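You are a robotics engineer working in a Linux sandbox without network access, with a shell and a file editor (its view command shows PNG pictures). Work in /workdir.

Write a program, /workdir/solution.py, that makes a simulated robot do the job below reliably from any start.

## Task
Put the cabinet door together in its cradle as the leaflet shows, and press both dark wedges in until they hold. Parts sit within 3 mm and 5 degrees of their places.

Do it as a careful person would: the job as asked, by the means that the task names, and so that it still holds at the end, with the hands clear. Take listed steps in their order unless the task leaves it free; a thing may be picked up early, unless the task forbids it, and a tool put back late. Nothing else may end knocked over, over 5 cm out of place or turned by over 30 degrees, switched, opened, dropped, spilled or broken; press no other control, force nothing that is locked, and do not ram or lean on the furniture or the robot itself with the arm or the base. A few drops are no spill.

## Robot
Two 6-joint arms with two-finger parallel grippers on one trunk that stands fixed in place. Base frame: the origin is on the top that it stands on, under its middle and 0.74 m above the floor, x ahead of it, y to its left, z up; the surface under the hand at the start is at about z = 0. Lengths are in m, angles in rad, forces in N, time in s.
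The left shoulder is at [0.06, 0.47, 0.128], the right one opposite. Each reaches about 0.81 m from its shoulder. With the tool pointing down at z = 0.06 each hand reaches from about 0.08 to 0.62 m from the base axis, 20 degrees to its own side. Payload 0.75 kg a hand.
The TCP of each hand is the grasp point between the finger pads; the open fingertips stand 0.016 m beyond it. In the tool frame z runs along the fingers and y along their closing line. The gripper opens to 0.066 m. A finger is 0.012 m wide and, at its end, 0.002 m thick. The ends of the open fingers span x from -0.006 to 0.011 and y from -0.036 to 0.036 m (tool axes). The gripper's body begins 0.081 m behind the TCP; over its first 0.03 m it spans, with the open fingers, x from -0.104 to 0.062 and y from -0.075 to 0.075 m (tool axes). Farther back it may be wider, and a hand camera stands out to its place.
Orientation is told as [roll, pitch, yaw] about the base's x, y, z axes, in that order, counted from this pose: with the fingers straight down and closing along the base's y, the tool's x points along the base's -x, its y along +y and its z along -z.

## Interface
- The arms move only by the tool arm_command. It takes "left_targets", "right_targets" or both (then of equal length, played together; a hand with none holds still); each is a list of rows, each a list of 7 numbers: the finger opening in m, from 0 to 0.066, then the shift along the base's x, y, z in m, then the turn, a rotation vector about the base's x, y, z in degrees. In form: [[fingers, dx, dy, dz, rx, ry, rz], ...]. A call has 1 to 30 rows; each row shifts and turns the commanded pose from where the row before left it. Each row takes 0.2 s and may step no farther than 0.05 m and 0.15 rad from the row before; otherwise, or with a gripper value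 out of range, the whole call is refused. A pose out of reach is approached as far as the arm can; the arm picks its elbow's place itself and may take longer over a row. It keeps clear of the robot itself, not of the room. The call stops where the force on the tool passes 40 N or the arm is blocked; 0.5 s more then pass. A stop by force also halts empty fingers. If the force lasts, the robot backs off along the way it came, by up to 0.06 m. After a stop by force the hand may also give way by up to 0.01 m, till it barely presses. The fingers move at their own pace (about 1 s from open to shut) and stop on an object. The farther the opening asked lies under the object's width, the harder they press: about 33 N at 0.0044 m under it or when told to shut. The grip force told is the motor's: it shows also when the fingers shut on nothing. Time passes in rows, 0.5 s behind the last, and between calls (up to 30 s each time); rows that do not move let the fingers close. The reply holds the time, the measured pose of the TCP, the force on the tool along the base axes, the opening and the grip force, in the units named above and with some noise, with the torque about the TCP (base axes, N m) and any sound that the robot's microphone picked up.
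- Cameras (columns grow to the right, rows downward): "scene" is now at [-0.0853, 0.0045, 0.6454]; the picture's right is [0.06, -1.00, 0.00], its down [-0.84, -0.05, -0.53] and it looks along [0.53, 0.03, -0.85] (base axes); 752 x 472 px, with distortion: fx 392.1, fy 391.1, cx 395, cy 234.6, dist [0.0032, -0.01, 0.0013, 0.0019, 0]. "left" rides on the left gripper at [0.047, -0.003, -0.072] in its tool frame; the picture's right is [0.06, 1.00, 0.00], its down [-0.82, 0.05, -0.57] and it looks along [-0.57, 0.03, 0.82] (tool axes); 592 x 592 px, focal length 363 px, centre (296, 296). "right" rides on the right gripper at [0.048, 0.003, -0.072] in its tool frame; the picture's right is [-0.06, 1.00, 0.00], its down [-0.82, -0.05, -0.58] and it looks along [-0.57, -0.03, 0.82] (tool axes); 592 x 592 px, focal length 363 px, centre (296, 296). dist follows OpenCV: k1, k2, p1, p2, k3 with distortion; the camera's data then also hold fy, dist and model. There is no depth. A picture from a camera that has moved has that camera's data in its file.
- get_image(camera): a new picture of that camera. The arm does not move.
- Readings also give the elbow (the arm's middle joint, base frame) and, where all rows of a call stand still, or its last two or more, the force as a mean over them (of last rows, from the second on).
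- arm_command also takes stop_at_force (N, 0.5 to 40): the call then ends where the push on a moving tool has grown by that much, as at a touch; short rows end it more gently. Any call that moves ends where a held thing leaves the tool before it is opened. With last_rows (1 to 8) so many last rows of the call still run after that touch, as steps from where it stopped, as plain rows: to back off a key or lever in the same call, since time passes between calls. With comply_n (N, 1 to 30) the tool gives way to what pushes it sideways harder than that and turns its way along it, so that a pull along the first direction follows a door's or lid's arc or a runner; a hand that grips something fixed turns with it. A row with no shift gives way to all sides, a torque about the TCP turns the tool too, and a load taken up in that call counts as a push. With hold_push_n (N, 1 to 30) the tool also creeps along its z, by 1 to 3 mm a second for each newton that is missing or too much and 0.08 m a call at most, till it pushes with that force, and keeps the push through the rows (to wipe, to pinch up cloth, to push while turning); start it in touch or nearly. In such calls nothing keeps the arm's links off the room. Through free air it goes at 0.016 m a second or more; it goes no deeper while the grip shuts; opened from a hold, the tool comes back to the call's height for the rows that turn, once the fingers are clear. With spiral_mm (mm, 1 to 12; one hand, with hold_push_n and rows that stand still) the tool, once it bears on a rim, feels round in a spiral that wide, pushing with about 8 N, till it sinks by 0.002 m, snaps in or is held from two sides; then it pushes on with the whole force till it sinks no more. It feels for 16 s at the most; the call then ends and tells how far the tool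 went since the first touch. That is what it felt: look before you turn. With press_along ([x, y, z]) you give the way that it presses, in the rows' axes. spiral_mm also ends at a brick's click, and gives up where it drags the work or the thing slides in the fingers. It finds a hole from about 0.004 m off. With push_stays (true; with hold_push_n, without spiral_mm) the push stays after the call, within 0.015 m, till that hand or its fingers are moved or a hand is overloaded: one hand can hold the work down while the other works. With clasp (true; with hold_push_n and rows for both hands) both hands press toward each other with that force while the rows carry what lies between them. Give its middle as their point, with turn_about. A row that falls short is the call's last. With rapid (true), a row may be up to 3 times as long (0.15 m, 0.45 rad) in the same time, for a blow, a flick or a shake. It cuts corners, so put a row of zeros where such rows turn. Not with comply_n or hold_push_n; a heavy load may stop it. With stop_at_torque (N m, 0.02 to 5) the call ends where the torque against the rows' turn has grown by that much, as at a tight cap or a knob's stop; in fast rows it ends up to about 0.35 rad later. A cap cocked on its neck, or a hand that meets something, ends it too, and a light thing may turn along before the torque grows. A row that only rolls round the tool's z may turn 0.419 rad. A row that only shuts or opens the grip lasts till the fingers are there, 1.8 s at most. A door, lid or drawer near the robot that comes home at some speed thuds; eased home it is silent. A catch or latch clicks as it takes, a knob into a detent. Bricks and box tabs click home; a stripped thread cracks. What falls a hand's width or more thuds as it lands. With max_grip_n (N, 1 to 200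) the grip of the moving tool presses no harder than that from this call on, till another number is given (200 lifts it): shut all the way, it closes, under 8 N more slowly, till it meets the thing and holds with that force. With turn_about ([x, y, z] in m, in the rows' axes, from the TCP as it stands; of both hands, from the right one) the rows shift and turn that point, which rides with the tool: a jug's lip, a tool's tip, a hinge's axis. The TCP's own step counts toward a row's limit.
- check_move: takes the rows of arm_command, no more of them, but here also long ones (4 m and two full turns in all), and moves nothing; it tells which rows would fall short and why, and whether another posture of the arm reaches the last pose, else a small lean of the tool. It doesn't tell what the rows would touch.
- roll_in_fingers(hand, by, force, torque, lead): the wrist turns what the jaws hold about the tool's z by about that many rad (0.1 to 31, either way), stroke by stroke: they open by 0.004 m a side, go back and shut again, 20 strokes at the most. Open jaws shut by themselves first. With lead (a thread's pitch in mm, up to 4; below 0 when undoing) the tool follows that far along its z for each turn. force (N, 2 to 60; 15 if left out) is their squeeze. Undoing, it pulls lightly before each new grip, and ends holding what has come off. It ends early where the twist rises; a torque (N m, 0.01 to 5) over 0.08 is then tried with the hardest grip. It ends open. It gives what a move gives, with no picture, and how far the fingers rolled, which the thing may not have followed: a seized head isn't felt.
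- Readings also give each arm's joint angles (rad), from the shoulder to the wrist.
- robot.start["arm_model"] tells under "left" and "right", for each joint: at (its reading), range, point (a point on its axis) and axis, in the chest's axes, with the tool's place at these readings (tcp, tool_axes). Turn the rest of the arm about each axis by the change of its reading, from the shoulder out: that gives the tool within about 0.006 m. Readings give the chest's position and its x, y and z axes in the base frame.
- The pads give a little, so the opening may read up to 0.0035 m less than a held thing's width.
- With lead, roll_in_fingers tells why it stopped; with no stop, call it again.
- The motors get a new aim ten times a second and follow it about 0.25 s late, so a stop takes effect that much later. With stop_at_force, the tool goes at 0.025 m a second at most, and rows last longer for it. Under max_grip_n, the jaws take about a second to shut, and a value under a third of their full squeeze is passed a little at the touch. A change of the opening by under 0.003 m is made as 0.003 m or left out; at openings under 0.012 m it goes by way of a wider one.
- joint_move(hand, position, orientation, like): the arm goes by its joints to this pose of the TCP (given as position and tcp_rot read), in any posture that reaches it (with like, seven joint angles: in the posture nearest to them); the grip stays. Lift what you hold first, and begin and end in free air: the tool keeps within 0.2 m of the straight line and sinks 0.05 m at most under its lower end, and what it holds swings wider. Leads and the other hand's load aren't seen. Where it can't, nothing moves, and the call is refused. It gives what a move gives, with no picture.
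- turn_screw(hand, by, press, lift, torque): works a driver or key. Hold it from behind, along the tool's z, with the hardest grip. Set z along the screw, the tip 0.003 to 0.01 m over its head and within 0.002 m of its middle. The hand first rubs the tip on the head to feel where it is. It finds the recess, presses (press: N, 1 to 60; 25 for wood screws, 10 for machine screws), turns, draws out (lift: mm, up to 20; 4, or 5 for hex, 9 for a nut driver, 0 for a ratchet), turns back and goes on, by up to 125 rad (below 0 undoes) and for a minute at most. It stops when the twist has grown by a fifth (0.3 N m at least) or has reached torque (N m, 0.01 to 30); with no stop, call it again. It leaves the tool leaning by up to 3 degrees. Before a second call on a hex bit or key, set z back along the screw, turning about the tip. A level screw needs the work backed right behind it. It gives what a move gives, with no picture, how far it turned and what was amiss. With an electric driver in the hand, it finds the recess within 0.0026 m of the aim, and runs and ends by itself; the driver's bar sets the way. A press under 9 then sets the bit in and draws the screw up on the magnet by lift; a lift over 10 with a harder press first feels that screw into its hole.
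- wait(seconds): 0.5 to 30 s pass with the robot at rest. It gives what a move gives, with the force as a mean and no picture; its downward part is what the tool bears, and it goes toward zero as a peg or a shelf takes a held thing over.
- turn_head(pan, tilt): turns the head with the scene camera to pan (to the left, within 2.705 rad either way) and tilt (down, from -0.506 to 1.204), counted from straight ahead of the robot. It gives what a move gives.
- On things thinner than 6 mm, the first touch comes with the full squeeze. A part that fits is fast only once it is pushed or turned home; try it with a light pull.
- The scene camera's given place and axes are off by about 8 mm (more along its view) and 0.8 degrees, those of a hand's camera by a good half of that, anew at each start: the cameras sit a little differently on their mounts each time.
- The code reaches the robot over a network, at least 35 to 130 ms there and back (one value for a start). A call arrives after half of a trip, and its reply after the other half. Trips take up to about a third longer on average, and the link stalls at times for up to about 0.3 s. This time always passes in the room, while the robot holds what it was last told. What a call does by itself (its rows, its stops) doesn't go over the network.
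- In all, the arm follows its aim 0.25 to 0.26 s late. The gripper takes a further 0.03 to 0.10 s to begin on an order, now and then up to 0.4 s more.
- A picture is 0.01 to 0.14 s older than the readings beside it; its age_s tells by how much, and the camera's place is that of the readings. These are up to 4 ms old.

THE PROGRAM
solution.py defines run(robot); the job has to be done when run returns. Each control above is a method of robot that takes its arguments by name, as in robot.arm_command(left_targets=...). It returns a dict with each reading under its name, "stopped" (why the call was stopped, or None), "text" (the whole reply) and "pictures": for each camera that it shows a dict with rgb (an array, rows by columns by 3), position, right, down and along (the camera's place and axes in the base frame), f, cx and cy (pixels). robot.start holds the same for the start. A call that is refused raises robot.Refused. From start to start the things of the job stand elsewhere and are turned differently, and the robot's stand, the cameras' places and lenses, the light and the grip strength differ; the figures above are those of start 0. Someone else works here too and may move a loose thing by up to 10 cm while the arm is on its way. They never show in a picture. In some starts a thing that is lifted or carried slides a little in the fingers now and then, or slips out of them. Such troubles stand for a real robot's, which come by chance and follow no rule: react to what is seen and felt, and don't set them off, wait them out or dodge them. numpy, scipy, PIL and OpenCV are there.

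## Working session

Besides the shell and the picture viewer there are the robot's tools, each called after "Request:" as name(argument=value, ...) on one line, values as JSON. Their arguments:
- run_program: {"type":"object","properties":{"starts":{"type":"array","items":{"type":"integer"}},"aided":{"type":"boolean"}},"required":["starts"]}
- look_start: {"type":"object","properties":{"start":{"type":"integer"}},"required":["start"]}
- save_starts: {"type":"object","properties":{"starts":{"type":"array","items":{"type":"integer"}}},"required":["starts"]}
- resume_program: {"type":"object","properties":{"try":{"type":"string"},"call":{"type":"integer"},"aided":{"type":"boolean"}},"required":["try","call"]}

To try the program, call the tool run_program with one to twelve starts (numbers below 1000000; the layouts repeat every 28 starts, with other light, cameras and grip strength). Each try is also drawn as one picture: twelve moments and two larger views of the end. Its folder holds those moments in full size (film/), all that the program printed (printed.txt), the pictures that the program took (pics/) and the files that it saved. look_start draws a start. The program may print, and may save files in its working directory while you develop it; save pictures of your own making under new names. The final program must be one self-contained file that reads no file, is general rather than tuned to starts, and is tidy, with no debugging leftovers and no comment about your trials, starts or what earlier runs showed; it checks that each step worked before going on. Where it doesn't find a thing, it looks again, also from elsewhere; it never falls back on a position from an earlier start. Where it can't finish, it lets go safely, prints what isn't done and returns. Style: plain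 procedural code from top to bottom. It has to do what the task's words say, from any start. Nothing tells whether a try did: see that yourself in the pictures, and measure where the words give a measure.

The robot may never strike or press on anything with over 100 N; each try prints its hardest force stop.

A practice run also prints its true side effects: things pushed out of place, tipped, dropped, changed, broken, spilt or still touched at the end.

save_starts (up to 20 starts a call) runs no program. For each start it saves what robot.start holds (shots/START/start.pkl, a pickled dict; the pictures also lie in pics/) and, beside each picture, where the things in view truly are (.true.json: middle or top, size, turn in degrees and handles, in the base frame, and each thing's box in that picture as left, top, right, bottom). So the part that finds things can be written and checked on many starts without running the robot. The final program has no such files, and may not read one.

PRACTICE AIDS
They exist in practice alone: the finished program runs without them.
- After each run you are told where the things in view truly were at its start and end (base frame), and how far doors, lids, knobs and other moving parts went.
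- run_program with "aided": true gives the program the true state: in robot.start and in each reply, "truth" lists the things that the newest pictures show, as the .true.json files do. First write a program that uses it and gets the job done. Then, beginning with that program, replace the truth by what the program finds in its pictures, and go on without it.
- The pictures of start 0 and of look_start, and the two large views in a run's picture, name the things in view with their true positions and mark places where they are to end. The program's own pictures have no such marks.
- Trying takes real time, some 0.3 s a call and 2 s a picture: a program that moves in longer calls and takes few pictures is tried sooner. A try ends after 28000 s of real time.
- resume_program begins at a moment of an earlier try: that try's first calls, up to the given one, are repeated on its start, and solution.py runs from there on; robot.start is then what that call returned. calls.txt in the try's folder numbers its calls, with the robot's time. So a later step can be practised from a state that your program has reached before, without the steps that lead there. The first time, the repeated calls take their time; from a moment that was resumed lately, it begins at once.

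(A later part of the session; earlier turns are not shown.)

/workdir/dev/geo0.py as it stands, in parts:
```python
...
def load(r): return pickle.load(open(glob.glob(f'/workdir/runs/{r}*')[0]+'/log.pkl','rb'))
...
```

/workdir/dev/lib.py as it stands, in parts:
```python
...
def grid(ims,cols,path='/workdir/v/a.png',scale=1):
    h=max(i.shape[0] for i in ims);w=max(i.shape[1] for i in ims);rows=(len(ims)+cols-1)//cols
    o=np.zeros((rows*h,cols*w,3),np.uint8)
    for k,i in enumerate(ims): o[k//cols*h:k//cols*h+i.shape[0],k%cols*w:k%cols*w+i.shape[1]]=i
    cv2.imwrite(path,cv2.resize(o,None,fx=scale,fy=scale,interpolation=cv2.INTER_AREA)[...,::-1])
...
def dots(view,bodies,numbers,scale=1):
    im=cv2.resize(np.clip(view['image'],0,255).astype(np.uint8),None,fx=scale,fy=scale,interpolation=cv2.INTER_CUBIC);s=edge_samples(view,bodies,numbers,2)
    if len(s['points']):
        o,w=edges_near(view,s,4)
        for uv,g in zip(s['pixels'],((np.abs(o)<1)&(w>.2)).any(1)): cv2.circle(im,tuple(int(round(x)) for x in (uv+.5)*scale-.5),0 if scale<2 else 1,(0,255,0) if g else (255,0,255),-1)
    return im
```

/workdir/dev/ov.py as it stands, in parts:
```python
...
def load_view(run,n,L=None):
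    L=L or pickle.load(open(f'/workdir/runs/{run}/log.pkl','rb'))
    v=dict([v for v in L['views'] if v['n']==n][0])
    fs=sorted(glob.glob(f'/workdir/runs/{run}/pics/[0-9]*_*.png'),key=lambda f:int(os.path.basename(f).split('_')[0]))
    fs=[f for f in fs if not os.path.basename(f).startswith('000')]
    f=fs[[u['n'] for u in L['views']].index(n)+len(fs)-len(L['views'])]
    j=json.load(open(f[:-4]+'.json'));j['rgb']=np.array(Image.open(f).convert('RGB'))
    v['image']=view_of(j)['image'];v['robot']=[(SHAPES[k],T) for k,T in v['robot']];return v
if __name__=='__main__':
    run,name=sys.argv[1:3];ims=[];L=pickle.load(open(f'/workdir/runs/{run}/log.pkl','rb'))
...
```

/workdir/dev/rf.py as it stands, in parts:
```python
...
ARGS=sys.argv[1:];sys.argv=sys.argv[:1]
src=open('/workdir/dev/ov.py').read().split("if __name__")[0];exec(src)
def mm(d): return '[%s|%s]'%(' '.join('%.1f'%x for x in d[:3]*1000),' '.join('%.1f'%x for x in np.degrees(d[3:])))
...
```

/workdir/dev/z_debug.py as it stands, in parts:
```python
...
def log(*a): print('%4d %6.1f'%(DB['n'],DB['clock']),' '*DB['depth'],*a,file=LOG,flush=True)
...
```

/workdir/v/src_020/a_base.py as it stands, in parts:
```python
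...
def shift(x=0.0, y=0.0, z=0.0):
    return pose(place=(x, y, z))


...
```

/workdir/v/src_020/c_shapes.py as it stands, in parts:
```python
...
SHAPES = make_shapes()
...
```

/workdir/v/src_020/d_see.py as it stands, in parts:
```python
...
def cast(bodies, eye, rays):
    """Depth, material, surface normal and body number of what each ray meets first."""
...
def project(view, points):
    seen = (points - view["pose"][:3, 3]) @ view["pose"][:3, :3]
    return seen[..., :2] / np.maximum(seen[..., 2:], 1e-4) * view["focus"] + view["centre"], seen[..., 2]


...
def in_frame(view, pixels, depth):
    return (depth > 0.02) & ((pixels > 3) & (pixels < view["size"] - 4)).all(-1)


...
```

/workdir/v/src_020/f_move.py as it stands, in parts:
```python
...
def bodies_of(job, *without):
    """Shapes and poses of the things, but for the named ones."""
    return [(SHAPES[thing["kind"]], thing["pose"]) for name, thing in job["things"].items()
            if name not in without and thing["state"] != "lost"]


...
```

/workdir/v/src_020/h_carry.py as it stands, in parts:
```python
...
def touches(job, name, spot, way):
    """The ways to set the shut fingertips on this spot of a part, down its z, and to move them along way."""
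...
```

Request:
run_program(starts=[58,67,71,72,74,77,81,82,79,80,66,60])

```text
start 58: the program ran to its end; ended at 950 s after 896 calls; force stops 0; side effects: none; picture: runs/020_start58/film.png
truly, at the start (base frame, m): upper stile middle [0.195, -0.024, 0.023], turned 69.0 degrees; end rail middle [0.4, 0.162, 0.01], turned 160.0 degrees; middle rail middle [0.472, 0.24, 0.01], turned 9.0 degrees; end rail middle [0.16, 0.282, 0.01], turned 57.0 degrees; raised panel middle [0.334, -0.3, 0.074], turned -90.0 degrees; raised panel middle [0.398, -0.3, 0.074], turned -90.0 degrees; dark wedge middle [0.25, -0.258, 0.028], turned -90.0 degrees; dark wedge middle [0.25, -0.302, 0.028], turned -90.0 degrees; lower stile middle [0.315, 0.03, 0.035], turned -90.0 degrees; door leaflet middle [0.664, -0.02, 0.133], turned -85.0 degrees
truly, at the end (base frame, m): upper stile middle [0.315, 0.03, 0.2], turned 90.0 degrees; end rail middle [0.315, 0.18, 0.117], turned -90.0 degrees; middle rail middle [0.315, 0.03, 0.117], turned -90.0 degrees; end rail middle [0.315, -0.12, 0.117], turned 90.0 degrees; raised panel middle [0.315, -0.045, 0.116], turned -90.0 degrees; raised panel middle [0.315, 0.105, 0.116], turned -90.0 degrees; dark wedge middle [0.315, 0.199, 0.216], turned 90.0 degrees; dark wedge middle [0.315, -0.139, 0.216], turned -91.0 degrees
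The door is together and both wedges hold.
calls 887 clock 950 real 1394 cpu 128

start 67: the program ran to its end; ended at 1155 s after 1030 calls; force stops 0; side effects: none; picture: runs/020_start67/film.png
truly, at the start (base frame, m): upper stile middle [0.174, 0.004, 0.023], turned 103.0 degrees; end rail middle [0.479, 0.112, 0.01], turned -89.0 degrees; middle rail middle [0.558, 0.389, 0.01], turned 25.0 degrees; end rail middle [0.475, 0.397, 0.01], turned 177.0 degrees; raised panel middle [0.334, -0.3, 0.074], turned -90.0 degrees; raised panel middle [0.398, -0.3, 0.074], turned -90.0 degrees; dark wedge middle [0.25, -0.258, 0.028], turned -90.0 degrees; dark wedge middle [0.25, -0.302, 0.028], turned -90.0 degrees; lower stile middle [0.315, 0.03, 0.035], turned -90.0 degrees; door leaflet middle [0.686, 0.035, 0.133], turned -90.0 degrees
truly, at the end (base frame, m): upper stile middle [0.315, 0.03, 0.2], turned -90.0 degrees; end rail middle [0.315, -0.12, 0.117], turned 90.0 degrees; middle rail middle [0.315, 0.03, 0.117], turned -90.0 degrees; end rail middle [0.315, 0.179, 0.117], turned -90.0 degrees; raised panel middle [0.315, -0.046, 0.116], turned -90.0 degrees; raised panel middle [0.315, 0.105, 0.116], turned -90.0 degrees; dark wedge middle [0.315, 0.199, 0.216], turned -89.0 degrees; dark wedge middle [0.315, -0.139, 0.216], turned -90.0 degrees
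Trouble: the left arm can't follow a straight line here.
The door is together and both wedges hold.
calls 1014 clock 1154 real 1714 cpu 144

start 71: the program ran to its end; ended at 671 s after 602 calls; force stops 0; side effects: none; picture: runs/020_start71/film.png
truly, at the start (base frame, m): upper stile middle [0.156, 0.102, 0.023], turned -93.0 degrees; end rail middle [0.32, 0.458, 0.01], turned -139.0 degrees; middle rail middle [0.246, 0.08, 0.01], turned 171.0 degrees; end rail middle [0.588, 0.292, 0.023], turned -119.0 degrees; raised panel middle [0.334, -0.3, 0.074], turned -90.0 degrees; raised panel middle [0.398, -0.3, 0.074], turned -90.0 degrees; dark wedge middle [0.25, -0.258, 0.028], turned -90.0 degrees; dark wedge middle [0.25, -0.302, 0.028], turned -90.0 degrees; lower stile middle [0.315, 0.03, 0.035], turned -90.0 degrees; door leaflet middle [0.594, -0.099, 0.133], turned -77.0 degrees
truly, at the end (base frame, m): upper stile middle [0.234, 0.013, 0.023], turned -95.0 degrees; end rail middle [0.315, -0.12, 0.117], turned 90.0 degrees; middle rail middle [0.315, 0.03, 0.117], turned -90.0 degrees; end rail middle [0.315, 0.18, 0.117], turned -90.0 degrees; raised panel middle [0.315, -0.046, 0.116], turned -90.0 degrees; raised panel middle [0.315, 0.106, 0.116], turned -90.0 degrees; dark wedge middle [0.25, -0.258, 0.028], turned -90.0 degrees; dark wedge middle [0.25, -0.302, 0.028], turned -90.0 degrees
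Trouble: the upper stile slipped out of the hand.
Trouble: the upper stile lies where the fingers can't take it.
Trouble: the upper stile lies where the fingers can't take it.
Trouble: the upper stile lies where the fingers can't take it.
Trouble: the upper stile lies where the fingers can't take it.
Trouble: the upper stile lies where the fingers can't take it.
Trouble: the upper stile lies where the fingers can't take it.
Trouble: the upper stile lies where the fingers can't take it.
Trouble: the upper stile lies where the fingers can't take it.
Trouble: the upper stile lies where the fingers can't take it.
Trouble: the upper stile lies where the fingers can't take it.
Trouble: the upper stile lies where the fingers can't take it.
Trouble: the upper stile lies where the fingers can't take it.
Trouble: the upper stile lies where the fingers can't take it.
Trouble: the upper stile lies where the fingers can't take it.
Trouble: the upper stile lies where the fingers can't take it.
stop: the upper stile lies where the fingers can't take it
calls 591 clock 671 real 1046 cpu 124

start 72: the program ran to its end; ended at 878 s after 840 calls; force stops 0; side effects: none; picture: runs/020_start72/film.png
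truly, at the start (base frame, m): upper stile middle [0.198, -0.001, 0.023], turned 99.0 degrees; end rail middle [0.544, 0.323, 0.01], turned -11.0 degrees; middle rail middle [0.345, 0.402, 0.01], turned -71.0 degrees; end rail middle [0.624, 0.498, 0.01], turned 63.0 degrees; raised panel middle [0.334, -0.3, 0.074], turned -90.0 degrees; raised panel middle [0.398, -0.3, 0.074], turned -90.0 degrees; dark wedge middle [0.25, -0.258, 0.028], turned -90.0 degrees; dark wedge middle [0.25, -0.302, 0.028], turned -90.0 degrees; lower stile middle [0.315, 0.03, 0.035], turned -90.0 degrees; door leaflet middle [0.645, -0.047, 0.133], turned -92.0 degrees
truly, at the end (base frame, m): upper stile middle [0.315, 0.03, 0.2], turned -90.0 degrees; end rail middle [0.315, -0.12, 0.117], turned 90.0 degrees; middle rail middle [0.315, 0.03, 0.117], turned -90.0 degrees; end rail middle [0.315, 0.18, 0.117], turned -90.0 degrees; raised panel middle [0.315, -0.045, 0.116], turned -90.0 degrees; raised panel middle [0.315, 0.106, 0.116], turned -90.0 degrees; dark wedge middle [0.315, 0.199, 0.216], turned 90.0 degrees; dark wedge middle [0.314, -0.139, 0.216], turned -89.0 degrees
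The door is together and both wedges hold.
calls 834 clock 878 real 1263 cpu 115

start 74: the program ran to its end; ended at 1167 s after 1067 calls; force stops 0; side effects: none; picture: runs/020_start74/film.png
truly, at the start (base frame, m): upper stile middle [0.107, 0.049, 0.023], turned -95.0 degrees; end rail middle [0.5, 0.352, 0.01], turned 173.0 degrees; middle rail middle [0.202, 0.005, 0.01], turned -6.0 degrees; raised panel middle [0.334, -0.3, 0.074], turned -90.0 degrees; raised panel middle [0.398, -0.3, 0.074], turned -90.0 degrees; dark wedge middle [0.25, -0.258, 0.028], turned -90.0 degrees; dark wedge middle [0.25, -0.302, 0.028], turned -90.0 degrees; lower stile middle [0.315, 0.03, 0.035], turned -90.0 degrees; door leaflet middle [0.681, 0.095, 0.133], turned -93.0 degrees
truly, at the end (base frame, m): upper stile middle [0.315, 0.03, 0.2], turned -90.0 degrees; end rail middle [0.315, 0.18, 0.117], turned -90.0 degrees; middle rail middle [0.315, 0.03, 0.117], turned 90.0 degrees; end rail middle [0.315, -0.12, 0.117], turned 90.0 degrees; raised panel middle [0.315, -0.045, 0.116], turned -90.0 degrees; raised panel middle [0.315, 0.105, 0.116], turned -90.0 degrees; dark wedge middle [0.315, 0.199, 0.216], turned 90.0 degrees; dark wedge middle [0.315, -0.139, 0.216], turned -90.0 degrees
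The door is together and both wedges hold.
calls 1052 clock 1166 real 1734 cpu 138

start 77: the program ran to its end; ended at 980 s after 859 calls; force stops 0; side effects: none; picture: runs/020_start77/film.png
truly, at the start (base frame, m): upper stile middle [0.176, 0.057, 0.023], turned 79.0 degrees; end rail middle [0.446, 0.398, 0.01], turned -102.0 degrees; middle rail middle [0.435, 0.212, 0.01], turned 156.0 degrees; end rail middle [0.445, -0.067, 0.01], turned 163.0 degrees; raised panel middle [0.334, -0.3, 0.074], turned -90.0 degrees; raised panel middle [0.398, -0.3, 0.074], turned -90.0 degrees; dark wedge middle [0.25, -0.258, 0.028], turned -90.0 degrees; dark wedge middle [0.25, -0.302, 0.028], turned -90.0 degrees; lower stile middle [0.315, 0.03, 0.035], turned -90.0 degrees; door leaflet middle [0.641, 0.16, 0.133], turned -93.0 degrees
truly, at the end (base frame, m): upper stile middle [0.315, 0.031, 0.2], turned 90.0 degrees; end rail middle [0.315, 0.181, 0.117], turned -90.0 degrees; middle rail middle [0.315, 0.031, 0.117], turned 90.0 degrees; end rail middle [0.315, -0.119, 0.117], turned 90.0 degrees; raised panel middle [0.315, -0.045, 0.116], turned -90.0 degrees; raised panel middle [0.315, 0.105, 0.116], turned -90.0 degrees; dark wedge middle [0.315, 0.2, 0.216], turned 93.0 degrees; dark wedge middle [0.315, -0.138, 0.216], turned -91.0 degrees
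The door is together and both wedges hold.
calls 851 clock 980 real 1408 cpu 118

start 81: the program ran to its end; ended at 955 s after 871 calls; force stops 0; side effects: none; picture: runs/020_start81/film.png
truly, at the start (base frame, m): upper stile middle [0.147, 0.115, 0.023], turned 107.0 degrees; end rail middle [0.521, 0.3, 0.01], turned 47.0 degrees; middle rail middle [0.444, 0.054, 0.01], turned 151.0 degrees; end rail middle [0.39, 0.475, 0.01], turned -96.0 degrees; raised panel middle [0.334, -0.3, 0.074], turned -90.0 degrees; raised panel middle [0.398, -0.3, 0.074], turned -90.0 degrees; dark wedge middle [0.25, -0.258, 0.028], turned -90.0 degrees; dark wedge middle [0.25, -0.302, 0.028], turned -90.0 degrees; lower stile middle [0.315, 0.03, 0.035], turned -90.0 degrees; door leaflet middle [0.602, -0.07, 0.133], turned -98.0 degrees
truly, at the end (base frame, m): upper stile middle [0.315, 0.03, 0.2], turned 90.0 degrees; end rail middle [0.315, -0.12, 0.117], turned 90.0 degrees; middle rail middle [0.315, 0.03, 0.117], turned 90.0 degrees; end rail middle [0.315, 0.18, 0.117], turned -90.0 degrees; raised panel middle [0.315, -0.045, 0.116], turned -90.0 degrees; raised panel middle [0.315, 0.105, 0.116], turned -90.0 degrees; dark wedge middle [0.315, 0.199, 0.216], turned -89.0 degrees; dark wedge middle [0.315, -0.139, 0.216], turned 90.0 degrees
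The door is together and both wedges hold.
calls 860 clock 955 real 1382 cpu 122

start 82: the program ran to its end; ended at 958 s after 888 calls; force stops 0; side effects: none; picture: runs/020_start82/film.png
truly, at the start (base frame, m): upper stile middle [0.199, -0.026, 0.023], turned -93.0 degrees; end rail middle [0.191, 0.223, 0.026], turned 131.0 degrees; middle rail middle [0.165, 0.261, 0.01], turned 85.0 degrees; end rail middle [0.429, 0.121, 0.01], turned 164.0 degrees; raised panel middle [0.334, -0.3, 0.074], turned -90.0 degrees; raised panel middle [0.398, -0.3, 0.074], turned -90.0 degrees; dark wedge middle [0.25, -0.258, 0.028], turned -90.0 degrees; dark wedge middle [0.25, -0.302, 0.028], turned -90.0 degrees; lower stile middle [0.315, 0.03, 0.035], turned -90.0 degrees; door leaflet middle [0.608, 0.092, 0.133], turned -82.0 degrees
truly, at the end (base frame, m): upper stile middle [0.315, 0.03, 0.2], turned -90.0 degrees; end rail middle [0.315, -0.12, 0.117], turned 90.0 degrees; middle rail middle [0.315, 0.03, 0.117], turned 90.0 degrees; end rail middle [0.315, 0.181, 0.117], turned -90.0 degrees; raised panel middle [0.315, -0.045, 0.116], turned -90.0 degrees; raised panel middle [0.315, 0.106, 0.116], turned 90.0 degrees; dark wedge middle [0.315, 0.199, 0.216], turned -89.0 degrees; dark wedge middle [0.315, -0.139, 0.216], turned -90.0 degrees
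Trouble: the fingers did not get hold of the rail.
The door is together and both wedges hold.
calls 880 clock 958 real 1395 cpu 130

start 79: the program ran to its end; ended at 907 s after 844 calls; force stops 0; side effects: none; picture: runs/020_start79/film.png
truly, at the start (base frame, m): upper stile middle [0.378, 0.068, 0.023], turned -107.0 degrees; end rail middle [0.013, 0.119, 0.01], turned 105.0 degrees; middle rail middle [0.392, 0.345, 0.01], turned -25.0 degrees; end rail middle [0.128, 0.167, 0.017], turned 12.0 degrees; raised panel middle [0.234, -0.3, 0.074], turned -90.0 degrees; raised panel middle [0.298, -0.3, 0.074], turned -90.0 degrees; dark wedge middle [0.15, -0.258, 0.028], turned -90.0 degrees; dark wedge middle [0.15, -0.302, 0.028], turned -90.0 degrees; lower stile middle [0.215, 0.03, 0.035], turned -90.0 degrees; door leaflet middle [0.582, -0.004, 0.133], turned -89.0 degrees
truly, at the end (base frame, m): upper stile middle [0.215, 0.03, 0.2], turned 90.0 degrees; end rail middle [0.215, -0.12, 0.117], turned 90.0 degrees; middle rail middle [0.215, 0.03, 0.117], turned 90.0 degrees; end rail middle [0.215, 0.18, 0.117], turned -90.0 degrees; raised panel middle [0.215, -0.046, 0.116], turned -90.0 degrees; raised panel middle [0.215, 0.105, 0.116], turned -90.0 degrees; dark wedge middle [0.215, 0.2, 0.216], turned 90.0 degrees; dark wedge middle [0.215, -0.139, 0.216], turned 90.0 degrees
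The door is together and both wedges hold.
calls 834 clock 907 real 1384 cpu 117

start 80: the program ran to its end; ended at 1043 s after 906 calls; force stops 0; side effects: none; picture: runs/020_start80/film.png
truly, at the start (base frame, m): upper stile middle [0.412, -0.113, 0.023], turned 109.0 degrees; end rail middle [0.329, 0.378, 0.01], turned 176.0 degrees; middle rail middle [0.123, -0.121, 0.01], turned -153.0 degrees; end rail middle [0.166, 0.123, 0.034], turned 100.0 degrees; raised panel middle [0.284, -0.4, 0.074], turned -90.0 degrees; raised panel middle [0.348, -0.4, 0.074], turned -90.0 degrees; dark wedge middle [0.2, -0.358, 0.028], turned -90.0 degrees; dark wedge middle [0.2, -0.402, 0.028], turned -90.0 degrees; lower stile middle [0.265, -0.07, 0.035], turned -90.0 degrees
truly, at the end (base frame, m): upper stile middle [0.265, -0.07, 0.2], turned 90.0 degrees; end rail middle [0.265, -0.22, 0.117], turned 90.0 degrees; middle rail middle [0.265, -0.07, 0.117], turned -90.0 degrees; end rail middle [0.265, 0.08, 0.117], turned -90.0 degrees; raised panel middle [0.265, -0.146, 0.116], turned -90.0 degrees; raised panel middle [0.265, 0.004, 0.116], turned 90.0 degrees; dark wedge middle [0.265, -0.239, 0.216], turned 90.0 degrees; dark wedge middle [0.264, 0.099, 0.216], turned 90.0 degrees
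Trouble: the panel has turned too far in the hand.
The door is together and both wedges hold.
calls 899 clock 1042 real 1526 cpu 130

start 66: the program ran to its end; ended at 988 s after 907 calls; force stops 0; side effects: none; picture: runs/020_start66/film.png
truly, at the start (base frame, m): upper stile middle [0.133, 0.105, 0.023], turned -95.0 degrees; end rail middle [0.405, 0.165, 0.023], turned -44.0 degrees; middle rail middle [0.415, 0.284, 0.01], turned 152.0 degrees; end rail middle [0.392, 0.097, 0.01], turned 48.0 degrees; raised panel middle [0.234, -0.3, 0.074], turned -90.0 degrees; raised panel middle [0.298, -0.3, 0.074], turned -90.0 degrees; dark wedge middle [0.15, -0.258, 0.028], turned -90.0 degrees; dark wedge middle [0.15, -0.302, 0.028], turned -90.0 degrees; lower stile middle [0.215, 0.03, 0.035], turned -90.0 degrees; door leaflet middle [0.584, 0.03, 0.133], turned -90.0 degrees
truly, at the end (base frame, m): upper stile middle [0.215, 0.03, 0.2], turned -90.0 degrees; end rail middle [0.215, 0.18, 0.117], turned -90.0 degrees; middle rail middle [0.215, 0.03, 0.117], turned -90.0 degrees; end rail middle [0.215, -0.12, 0.117], turned 90.0 degrees; raised panel middle [0.215, -0.046, 0.116], turned -90.0 degrees; raised panel middle [0.215, 0.104, 0.116], turned -90.0 degrees; dark wedge middle [0.215, 0.2, 0.216], turned 91.0 degrees; dark wedge middle [0.215, -0.139, 0.216], turned 90.0 degrees
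Trouble: the rail is not where it was.
The door is together and both wedges hold.
calls 902 clock 988 real 1418 cpu 136

start 60: the program ran to its end; ended at 623 s after 339 calls; force stops 0; side effects: none; picture: runs/020_start60/film.png
truly, at the start (base frame, m): upper stile middle [0.179, 0.075, 0.023], turned 84.0 degrees; end rail middle [0.451, 0.088, 0.01], turned 142.0 degrees; middle rail middle [0.439, 0.183, 0.01], turned 137.0 degrees; end rail middle [0.418, 0.121, 0.03], turned -11.0 degrees; raised panel middle [0.334, -0.35, 0.074], turned -90.0 degrees; raised panel middle [0.398, -0.35, 0.074], turned -90.0 degrees; dark wedge middle [0.25, -0.308, 0.028], turned -90.0 degrees; dark wedge middle [0.25, -0.352, 0.028], turned -90.0 degrees; lower stile middle [0.315, -0.02, 0.035], turned -90.0 degrees; door leaflet middle [0.655, -0.042, 0.133], turned -88.0 degrees
truly, at the end (base frame, m): upper stile middle [0.179, 0.075, 0.023], turned 84.0 degrees; end rail middle [0.451, 0.088, 0.01], turned 142.0 degrees; middle rail middle [0.439, 0.183, 0.01], turned 137.0 degrees; end rail middle [0.418, 0.121, 0.03], turned -11.0 degrees; raised panel middle [0.334, -0.35, 0.074], turned -90.0 degrees; raised panel middle [0.398, -0.35, 0.074], turned -90.0 degrees; dark wedge middle [0.25, -0.308, 0.028], turned -90.0 degrees; dark wedge middle [0.25, -0.352, 0.028], turned -90.0 degrees
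Trouble: the rail can't be found.
Trouble: the rail can't be found.
Trouble: the rail can't be found.
Not done: rail 1, rail 2, rail 3, panel 1, panel 2, upper stile, wedge 1, wedge 2.
calls 339 clock 623 real 885 cpu 221
```

```bash
cd /workdir; export OMP_NUM_THREADS=1 OPENBLAS_NUM_THREADS=1; grep -v "snap\|^.\{14\}find $" runs/020_start60/log.txt | cut -c1-170 | head -60; grep -c UNFIT runs/020_start60/log.txt; ls runs/020_start60 runs/020_start60/pics | head -30
```

```text
   0    0.0  find_jig 
   8    9.4   -> [309.2  -24.22]
   8    9.4  survey 
  63   82.8   recall leaflet
  63   82.8    -> False
  63   82.8    find leaflet
  63   82.8     -> score 0.67 s0.94 w0.62 n126 [647.29 -51.04   4.6 ]
  63   82.8    -> None
  63   82.8   recall upper stile
  63   82.8    -> False
  63   82.8    find upper stile
  63   82.8     -> score 1.16 s0.93 w0.72 n224 [175.02  72.62  22.16]
  63   82.8    -> None
  63   82.8   recall rail 1
  63   82.8    -> False
  63   82.8    find rail
  63   82.8     -> score 1.07 s0.68 w0.43 n383 [446.75  81.87   9.42]
  63   82.8    -> None
  63   82.8   recall rail 2
  63   82.8    -> False
  63   82.8    find rail
  63   82.8     -> score 1.05 s0.63 w0.41 n380 [435.62 176.61   9.77]
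  63   82.8    -> None
  63   82.8   recall rail 3
  63   82.8    -> False
  63   82.8    find rail
  63   82.8     -> score 0.62 s0.47 w0.34 n113 [408.02 116.2   20.95]
  63   82.8    -> None
  69  108.6   recall rail 3
  69  108.6    -> False
  69  108.6    find rail
  69  108.6     -> score 0.62 s0.78 w0.57 n194 [413.72 115.19  29.19]
  69  108.6    -> None
  75  121.3   recall rail 3
  75  121.3    -> False
  75  121.3    find rail
  75  121.3     -> score 0.65 s0.54 w0.33 n189 [413.26 115.35  31.03]
  75  121.3    -> None
  81  136.1   recall rail 3
  81  136.1    -> False
  81  136.1    find rail
  81  136.1     -> score 0.70 s0.71 w0.55 n194 [413.72 115.15  29.2 ]
  81  136.1    -> None
  87  149.6   recall rail 3
  87  149.6    -> False
  87  149.6    find rail
  87  149.6     -> score 0.65 s0.73 w0.56 n193 [413.76 115.13  29.23]
  87  149.6    -> None
  93  161.0   recall rail 3
  93  161.0    -> False
  93  161.0    find rail
  93  161.0     -> score 0.67 s0.55 w0.30 n205 [406.91 116.73  20.39]
  93  161.0    -> None
  99  172.2   recall rail 3
  99  172.2    -> False
  99  172.2    find rail
  99  172.2     -> score 0.64 s0.39 w0.20 n264 [416.3  115.32  39.1 ]
  99  172.2    -> None
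 105  184.7   recall rail 3
 105  184.7    -> False
3
runs/020_start60:
calls.txt
ck_0339.pkl
film
film.png
log.pkl
log.txt
pics
printed.txt
solution.py

runs/020_start60/pics:
000_left.json
000_left.png
000_right.json
000_right.png
000_scene.json
000_scene.png
009_scene.json
009_scene.png
011_scene.json
011_scene.png
014_left.json
014_left.png
020_left.json
020_left.png
026_left.json
026_left.png
030_left.json
030_left.png
```

```bash
cd /workdir; export OMP_NUM_THREADS=1 OPENBLAS_NUM_THREADS=1; grep -n "take_one \['upper" -A70 runs/020_start71/log.txt | cut -c1-190 | head -75
```

```text
449: 518  579.6  take_one ['upper stile']
450- 518  579.6   pick upper stile left clx ap[ 0.   0.3 -1. ] pin[0 0 8] cost 0.0
451- 524  586.6    snap scene s0.91 n156 [-0.0 -0.0 0.0|0.0 -0.0 0.0] 
452- 525  586.6    snap left s0.93 n38 [-0.5 0.0 -0.3|-0.1 0.0 0.1] 
453- 525  586.6    refit upper stile 1 524:s0.89 w0.79 n33 525:s0.79 w0.71 n67 moved [-0.5 -0.9 0.3|-0.1 -0.7 0.0] [157.53  97.86  22.09]
454- 525  586.6    close_on 
455- 525  586.6     settle 
456- 526  588.1      steer l [-2.1 -7.8 -14.5|-0.2 -0.6 -0.2] miss [0.3 0.7 -1.1|0.0 0.3 0.1] F [-0. -1.  1.]
457- 527  589.0      edge [[0.3, 0.7, -1.1]] -> [[-0.4, 0.6, -0.2]] F [ 1. -1. -1.]
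458- 527  589.0      -> 0.8
459- 528  589.8     steer l [0.2 -3.2 -9.4|-0.0 -0.1 -0.2] miss [-1.2 -0.5 -0.7|-0.0 0.2 -0.1] F [ 2. -1.  1.]
460- 529  590.5     steer l [1.1 -2.1 -8.9|0.0 -0.2 0.1] miss [0.0 -0.3 -0.7|0.0 0.1 -0.1] F [ 1. -0.  1.]
461- 530  591.3     steer l [-0.1 -2.3 -9.0|-0.0 -0.1 0.1] miss [-0.3 -0.1 -0.1|-0.1 0.1 0.2] F [0. 1. 0.]
462- 530  591.3     settle 
463- 531  592.2      edge [[-0.4, -0.1, -0.1]] -> [[-0.4, -0.6, -1.0]] F [0. 0. 1.]
464- 532  593.2      edge [[-0.4, -0.6, -1.0]] -> [[-1.0, 1.7, -1.2]] F [-1. -2. -1.]
465- 533  594.1      edge [[-1.0, 1.7, -1.2]] -> [[0.3, 0.1, 0.6]] F [ 1. -1. -1.]
466- 533  594.1      -> 0.7
467- 535  596.3     -> width 0.0194
468- 536  598.4    steer l [0.0 0.0 65.0|0.0 0.0 0.0] miss [-0.5 1.8 -2.7|0.4 0.0 -0.1] F [ 0. -0. -4.]
469- 538  599.4    snap scene s0.89 n140 [0.0 -0.0 0.0|0.0 -0.0 -0.0] 
470- 539  599.4    snap left s0.76 n30 [-0.0 -0.0 0.0|-0.0 -0.0 0.0] UNFIT
471- 539  599.4    refit upper stile 1 538:s0.90 w0.77 n49 539:s0.92 w0.76 n48 moved [-0.2 0.7 -2.0|0.3 0.1 -0.4] [157.48  99.5   84.89]
472- 539  599.4  deliver 
473- 539  599.4   put upper stile left seat [317.45  28.15 199.5 ] cost 0.0
474- 540  601.9    STOPPED joint_move stopped (left hand): the held thing left the tool; the commanded pose is now the measured one
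475- 540  601.9  TROUBLE the upper stile slipped out of the hand
476- 544  605.8  snap scene s0.88 n220 [-0.0 -0.0 -0.0|-0.0 0.0 0.0] 
477- 549  612.1  snap left s0.90 n218 [0.2 -0.4 -0.2|-0.0 0.0 -0.0] 
478- 556  620.8  snap right s0.92 n191 [-0.2 -0.0 -0.1|0.0 0.0 -0.0] 
479- 559  624.6  recall upper stile
480- 559  624.6   -> False
481- 559  624.6  find 
482- 559  624.6   find upper stile
483- 559  624.6    -> score 1.10 s0.92 w0.78 n124 [236.59  10.64  21.79]
484- 559  624.6   -> None
485- 561  627.6  snap scene s0.90 n216 [0.0 -0.0 -0.0|-0.0 -0.0 0.0] 
486: 561  627.6  take_one ['upper stile']
487- 561  627.6   drag upper stile
488- 561  627.6  TROUBLE the upper stile lies where the fingers can't take it
489- 563  630.9  snap scene s0.90 n216 [0.0 -0.0 -0.0|-0.0 -0.0 0.0] 
490: 563  630.9  take_one ['upper stile']
491- 563  630.9   drag upper stile
492- 563  630.9  TROUBLE the upper stile lies where the fingers can't take it
493- 565  633.7  snap scene s0.90 n216 [0.0 -0.0 -0.0|0.0 0.0 0.0] 
494: 565  633.7  take_one ['upper stile']
495- 565  633.7   drag upper stile
496- 565  633.7  TROUBLE the upper stile lies where the fingers can't take it
497- 567  636.4  snap scene s0.90 n216 [0.0 -0.0 -0.0|-0.0 0.0 0.0] 
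498: 567  636.4  take_one ['upper stile']
499- 567  636.4   drag upper stile
500- 567  636.4  TROUBLE the upper stile lies where the fingers can't take it
501- 569  639.3  snap scene s0.91 n216 [0.0 -0.0 -0.0|0.0 -0.0 -0.0] 
502: 569  639.3  take_one ['upper stile']
503- 569  639.3   drag upper stile
504- 569  639.3  TROUBLE the upper stile lies where the fingers can't take it
505- 571  641.9  snap scene s0.90 n216 [-0.0 -0.0 0.0|-0.0 0.0 0.0] 
506: 571  641.9  take_one ['upper stile']
507- 571  641.9   drag upper stile
508- 571  641.9  TROUBLE the upper stile lies where the fingers can't take it
509- 573  644.9  snap scene s0.91 n216 [0.0 -0.0 -0.0|0.0 0.0 -0.0] 
510: 573  644.9  take_one ['upper stile']
511- 573  644.9   drag upper stile
512- 573  644.9  TROUBLE the upper stile lies where the fingers can't take it
513- 575  647.9  snap scene s0.90 n216 [-0.0 -0.0 -0.0|0.0 -0.0 -0.0] 
514: 575  647.9  take_one ['upper stile']
515- 575  647.9   drag upper stile
516- 575  647.9  TROUBLE the upper stile lies where the fingers can't take it
517- 577  650.5  snap scene s0.90 n216 [-0.0 -0.0 0.0|0.0 0.0 0.0] 
518: 577  650.5  take_one ['upper stile']
519- 577  650.5   drag upper stile
520- 577  650.5  TROUBLE the upper stile lies where the fingers can't take it
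521- 579  653.5  snap scene s0.91 n216 [0.0 -0.0 -0.0|0.0 -0.0 -0.0] 
522: 579  653.5  take_one ['upper stile']
523- 579  653.5   drag upper stile
```

```bash
cd /workdir; export OMP_NUM_THREADS=1 OPENBLAS_NUM_THREADS=1; grep "find rail" -A1 runs/020_start60/log.txt | grep score | awk '{print $5,$6,$7,$8,$9,$10,$11,$12}' | paste - - - | cut -c1-200; python3 - <<'EOF'
import sys
sys.argv=sys.argv[:1]
exec(open('/workdir/dev/ov.py').read().split("if __name__")[0])
run='020_start60';L=pickle.load(open(f'/workdir/runs/{run}/log.pkl','rb'))
job=pickle.load(open(f'/workdir/runs/{run}/ck_0339.pkl','rb'))
T=job['things'];P=np.array([.4137,.1152,.029]);ims=[]
for v in L['views'][:26]:
    px,d=project(v,P)
    if not in_frame(v,px[None],d[None])[0]: continue
    V=load_view(run,v['n'],L);s=200/(v['focus']*.14/d)
    B=bodies_of(job);im=dots(V,B,range(len(B)),2)
    im=cv2.warpAffine(im,np.array([[s/2,0,200-s*px[0]],[0,s/2,200-s*px[1]]]),(400,400));cv2.putText(im,'%d %s'%(v['n'],v['camera']),(5,15),0,.5,(255,255,0));ims.append(im)
print(len(ims));grid(ims[:12],4)
EOF
```

```text
1.07 s0.68 w0.43 n383 [446.75 81.87 9.42] 	1.05 s0.63 w0.41 n380 [435.62 176.61 9.77] 	0.62 s0.47 w0.34 n113 [408.02 116.2 20.95] 
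0.62 s0.78 w0.57 n194 [413.72 115.19 29.19] 	0.65 s0.54 w0.33 n189 [413.26 115.35 31.03] 	0.70 s0.71 w0.55 n194 [413.72 115.15 29.2 ]
0.65 s0.73 w0.56 n193 [413.76 115.13 29.23] 	0.67 s0.55 w0.30 n205 [406.91 116.73 20.39] 	0.64 s0.39 w0.20 n264 [416.3 115.32 39.1 ]
0.70 s0.52 w0.28 n234 [403.91 116.68 17.96] 	0.73 s0.51 w0.28 n234 [403.85 116.65 17.95] 	0.72 s0.81 w0.57 n238 [413.78 114.94 29.61] 
0.67 s0.54 w0.28 n230 [407.86 116.55 21.26] 	0.71 s0.29 w0.17 n218 [406.83 116.55 30.64] 	0.69 s0.85 w0.58 n239 [413.83 114.94 29.6 ]
0.68 s0.83 w0.58 n247 [413.83 114.92 29.58] 	0.69 s0.37 w0.17 n122 [570.56 -31.82 44.9 ]	0.59 s0.45 w0.37 n81 [407.74 116.07 21.27] 
0.64 s0.45 w0.34 n92 [408.1 115.08 21.94] 	0.63 s0.40 w0.33 n100 [408.12 115.11 21.93] 	0.65 s0.44 w0.28 n182 [413.54 115.38 31.28] 
0.65 s0.81 w0.51 n171 [414.05 115.06 29.42] 	0.64 s0.80 w0.51 n170 [414.2 115.22 29.42] 	0.68 s0.36 w0.23 n201 [414.94 115.59 31.59] 
0.67 s0.46 w0.28 n172 [405.78 116.4 18.73] 	0.64 s0.27 w0.16 n110 [424.75 109.79 24.99] 	0.69 s0.42 w0.26 n220 [412.12 116.44 32.76] 
0.67 s0.85 w0.55 n201 [414.03 114.97 29.59] 	0.72 s0.38 w0.26 n217 [411.78 115.39 32.19] 	0.71 s0.47 w0.28 n172 [405.89 116.4 18.85] 
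0.69 s0.52 w0.31 n134 [407.51 116.76 21.06] 	0.65 s0.52 w0.34 n109 [408.81 116.68 21.71] 	0.71 s0.35 w0.27 n172 [412.92 115.71 39.49] 
0.64 s0.38 w0.27 n161 [413.75 115.72 32.17] 	0.66 s0.77 w0.56 n184 [413.88 115.13 29.97] 	0.64 s0.84 w0.55 n211 [413.84 114.84 29.6 ]
0.66 s0.83 w0.55 n211 [413.84 114.84 29.59] 	0.77 s0.34 w0.13 n231 [411.69 113.93 38.61] 	0.74 s0.86 w0.58 n266 [413.84 114.88 29.76] 
0.66 s0.29 w0.15 n178 [395.99 75.62 16.48] 	0.69 s0.86 w0.58 n266 [413.83 114.88 29.76] 	0.75 s0.17 w0.20 n205 [413.73 112.13 28.67] 
0.73 s0.84 w0.57 n264 [413.86 114.88 29.76] 	0.68 s0.52 w0.26 n235 [405.12 116.57 19.09] 	
25
```

View /workdir/v/a.png

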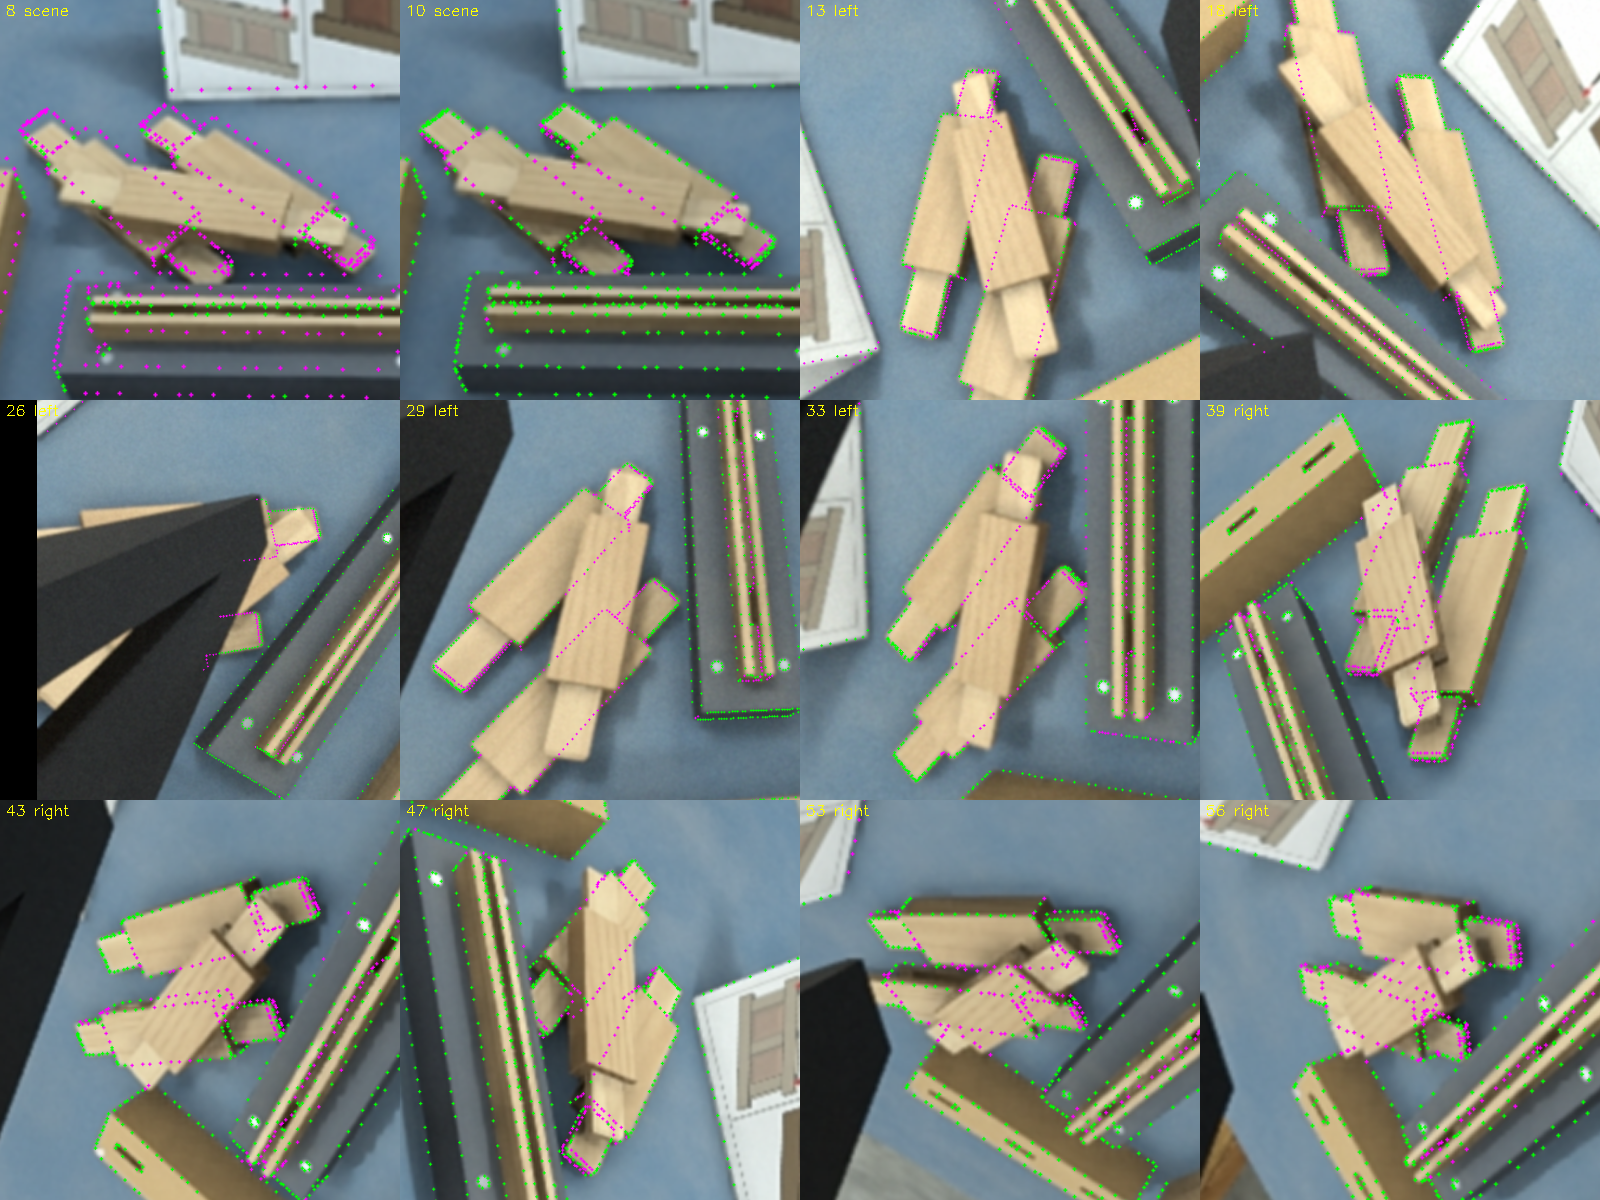

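```bash
cd /workdir; export OMP_NUM_THREADS=1 OPENBLAS_NUM_THREADS=1; for r in runs/01[5-9]_* runs/020_*; do [ $r != runs/020_start60 ] && grep -A1 "find \(rail\|upper\|panel\|wedge\)" $r/log.txt | grep -v "^--" | paste - - | awk -v r=$r '{for(i=1;i<=NF;i++) if($i=="score"){s=$(i+1);u=substr($(i+2),2); if(s+u<1.65||u<0.62) print substr(r,6),$1,$4,s,u,$(i+3),$(i+4),$(i+5),$(i+6),$(i+7)}}'; done; python3 - <<'EOF'
import sys
sys.argv=sys.argv[:1]
exec(open('/workdir/dev/ov.py').read().split("if __name__")[0])
run='020_start71';L=pickle.load(open(f'/workdir/runs/{run}/log.pkl','rb'))
job=pickle.load(open(sorted(glob.glob(f'/workdir/runs/{run}/ck_*.pkl'))[-1],'rb'));ims=[]
for n in (544,549,556):
    V=load_view(run,n,L);B=bodies_of(job);ims.append(dots(V,B,range(len(B)),1))
grid(ims,3)
print(job['things']['upper stile']['pose'],job['jig'])
EOF
```

```text
015_start29 684 wedge 0.88 0.00 w0.02 n29 [365.46 78.08 69.35]
015_start29 688 wedge 0.89 0.56 w0.35 n70 [304.16 -95.22 108.58]
019_start0 59 rail 0.83 0.64 w0.53 n322 [449.17 223.16 43.23]
019_start10 60 rail 0.97 0.63 w0.46 n267 [380.5 88.63 9.54]
019_start10 60 rail 0.88 0.73 w0.55 n198 [392.87 156.36 22.9
019_start4 60 rail 1.04 0.37 w0.23 n388 [441.63 176.38 22.82]
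019_start4 66 rail 0.66 0.39 w0.32 n206 [419.14 113.56 37.47]
019_start4 72 rail 0.78 0.36 w0.23 n190 [414.27 113.38 37.09]
019_start4 78 rail 0.81 0.37 w0.23 n191 [414.22 113.38 37.14]
019_start4 86 rail 0.73 0.81 w0.62 n224 [418.42 112.68 29.9
019_start4 92 rail 0.72 0.82 w0.61 n231 [418.58 112.83 30.14]
019_start4 100 rail 0.68 0.48 w0.32 n163 [411.12 113.54 18.2
019_start4 106 rail 0.71 0.83 w0.61 n231 [418.57 112.83 30.14]
019_start4 110 rail 0.75 0.40 w0.26 n209 [418.64 112.81 32.43]
019_start4 116 rail 0.79 0.80 w0.60 n234 [418.61 112.87 30.13]
020_start67 59 rail 0.96 0.67 w0.54 n193 [478.4 395.51 9.58]
020_start67 59 rail 0.95 0.27 w0.27 n209 [542.39 366.33 30.92]
020_start72 62 rail 0.85 0.76 w0.60 n159 [628.68 498.57 11.02]
020_start74 63 rail 0.97 0.49 w0.42 n163 [357.84 482.93 23.35]
020_start82 61 rail 1.04 0.60 w0.52 n329 [190.19 223.78 26.07]
[[ 0.997  0.08   0.011  0.237]
 [-0.08   0.997 -0.002  0.011]
 [-0.011  0.001  1.     0.022]
 [ 0.     0.     0.     1.   ]] [[ 1.    -0.01   0.     0.317]
 [ 0.01   1.     0.     0.028]
 [ 0.     0.     1.     0.   ]
 [ 0.     0.     0.     1.   ]]
```

View /workdir/v/a.png

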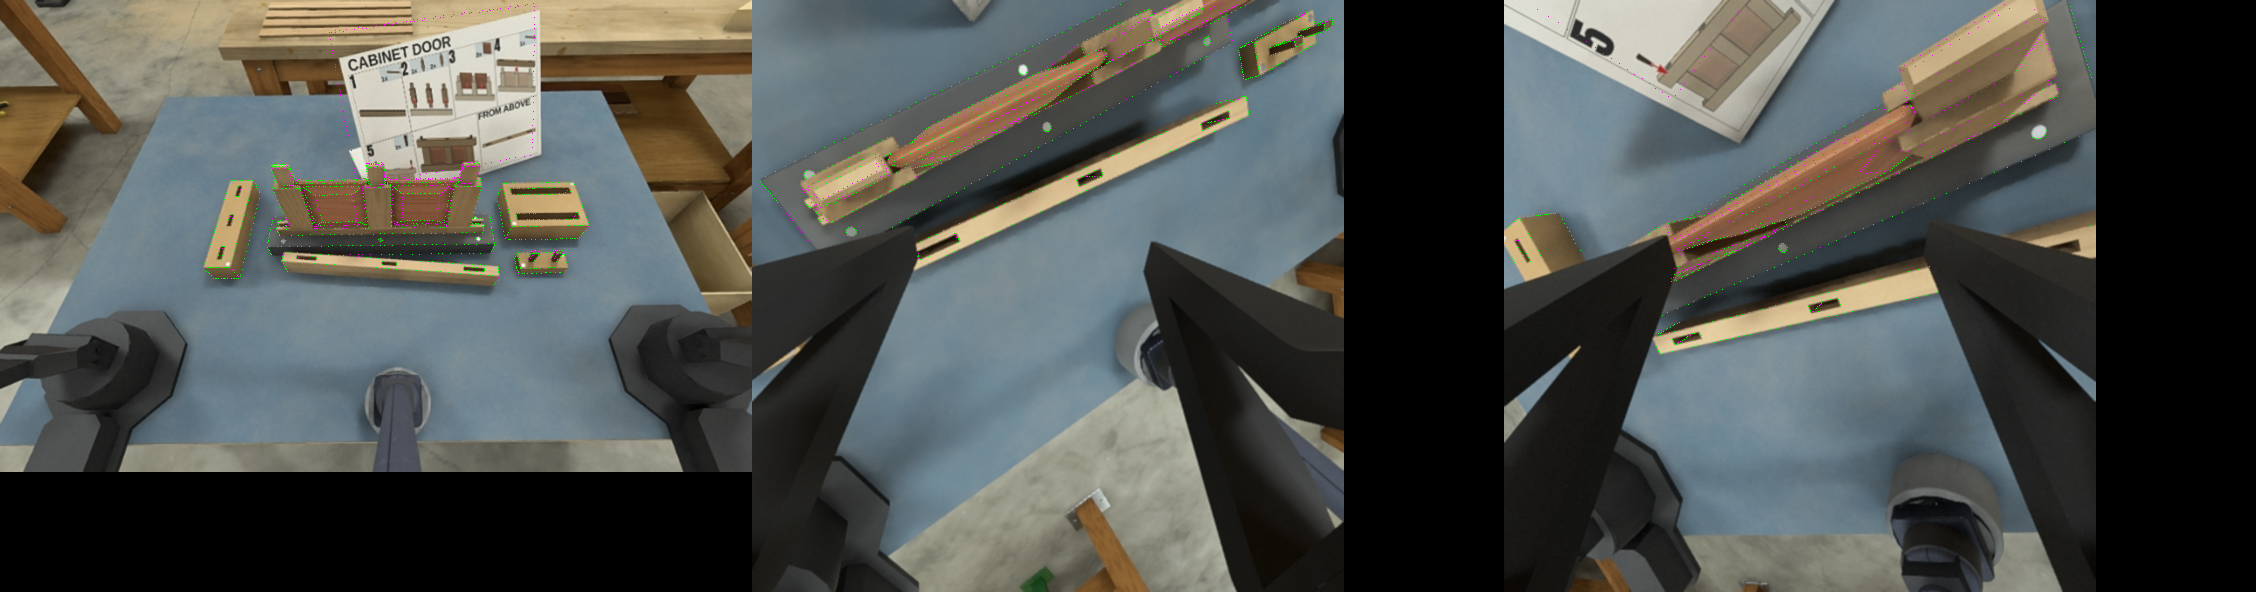

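```bash
cd /workdir; export OMP_NUM_THREADS=1 OPENBLAS_NUM_THREADS=1; cat > /tmp/t.py <<'EOF'
exec(open('/workdir/dev/lib.py').read())
job=pickle.load(open(sorted(glob.glob(f'/workdir/runs/020_start71/ck_*.pkl'))[-1],'rb'));name='upper stile'
thing=job['things'][name];place=thing['pose'][:3,3]
depth = cast([(SHAPES[thing["kind"]], thing["pose"])], place + [0, 0, 1], np.array([[0, 0, -1.0]]))[0][0]
spot = shift(*place + [0, 0, 1 - depth]);print(spot)
for w in ((-.04,0,0),(-.09,0,0)):
    print(len(touches(job,name,spot,np.array(w))),len(touches(job,name,shift(*place+[0,0.04,.0225]),np.array(w))))
EOF
python3 /tmp/t.py
```

```text
[[1.    0.    0.    0.237]
 [0.    1.    0.    0.011]
 [0.    0.    1.    0.   ]
 [0.    0.    0.    1.   ]]
0 71
0 61
```

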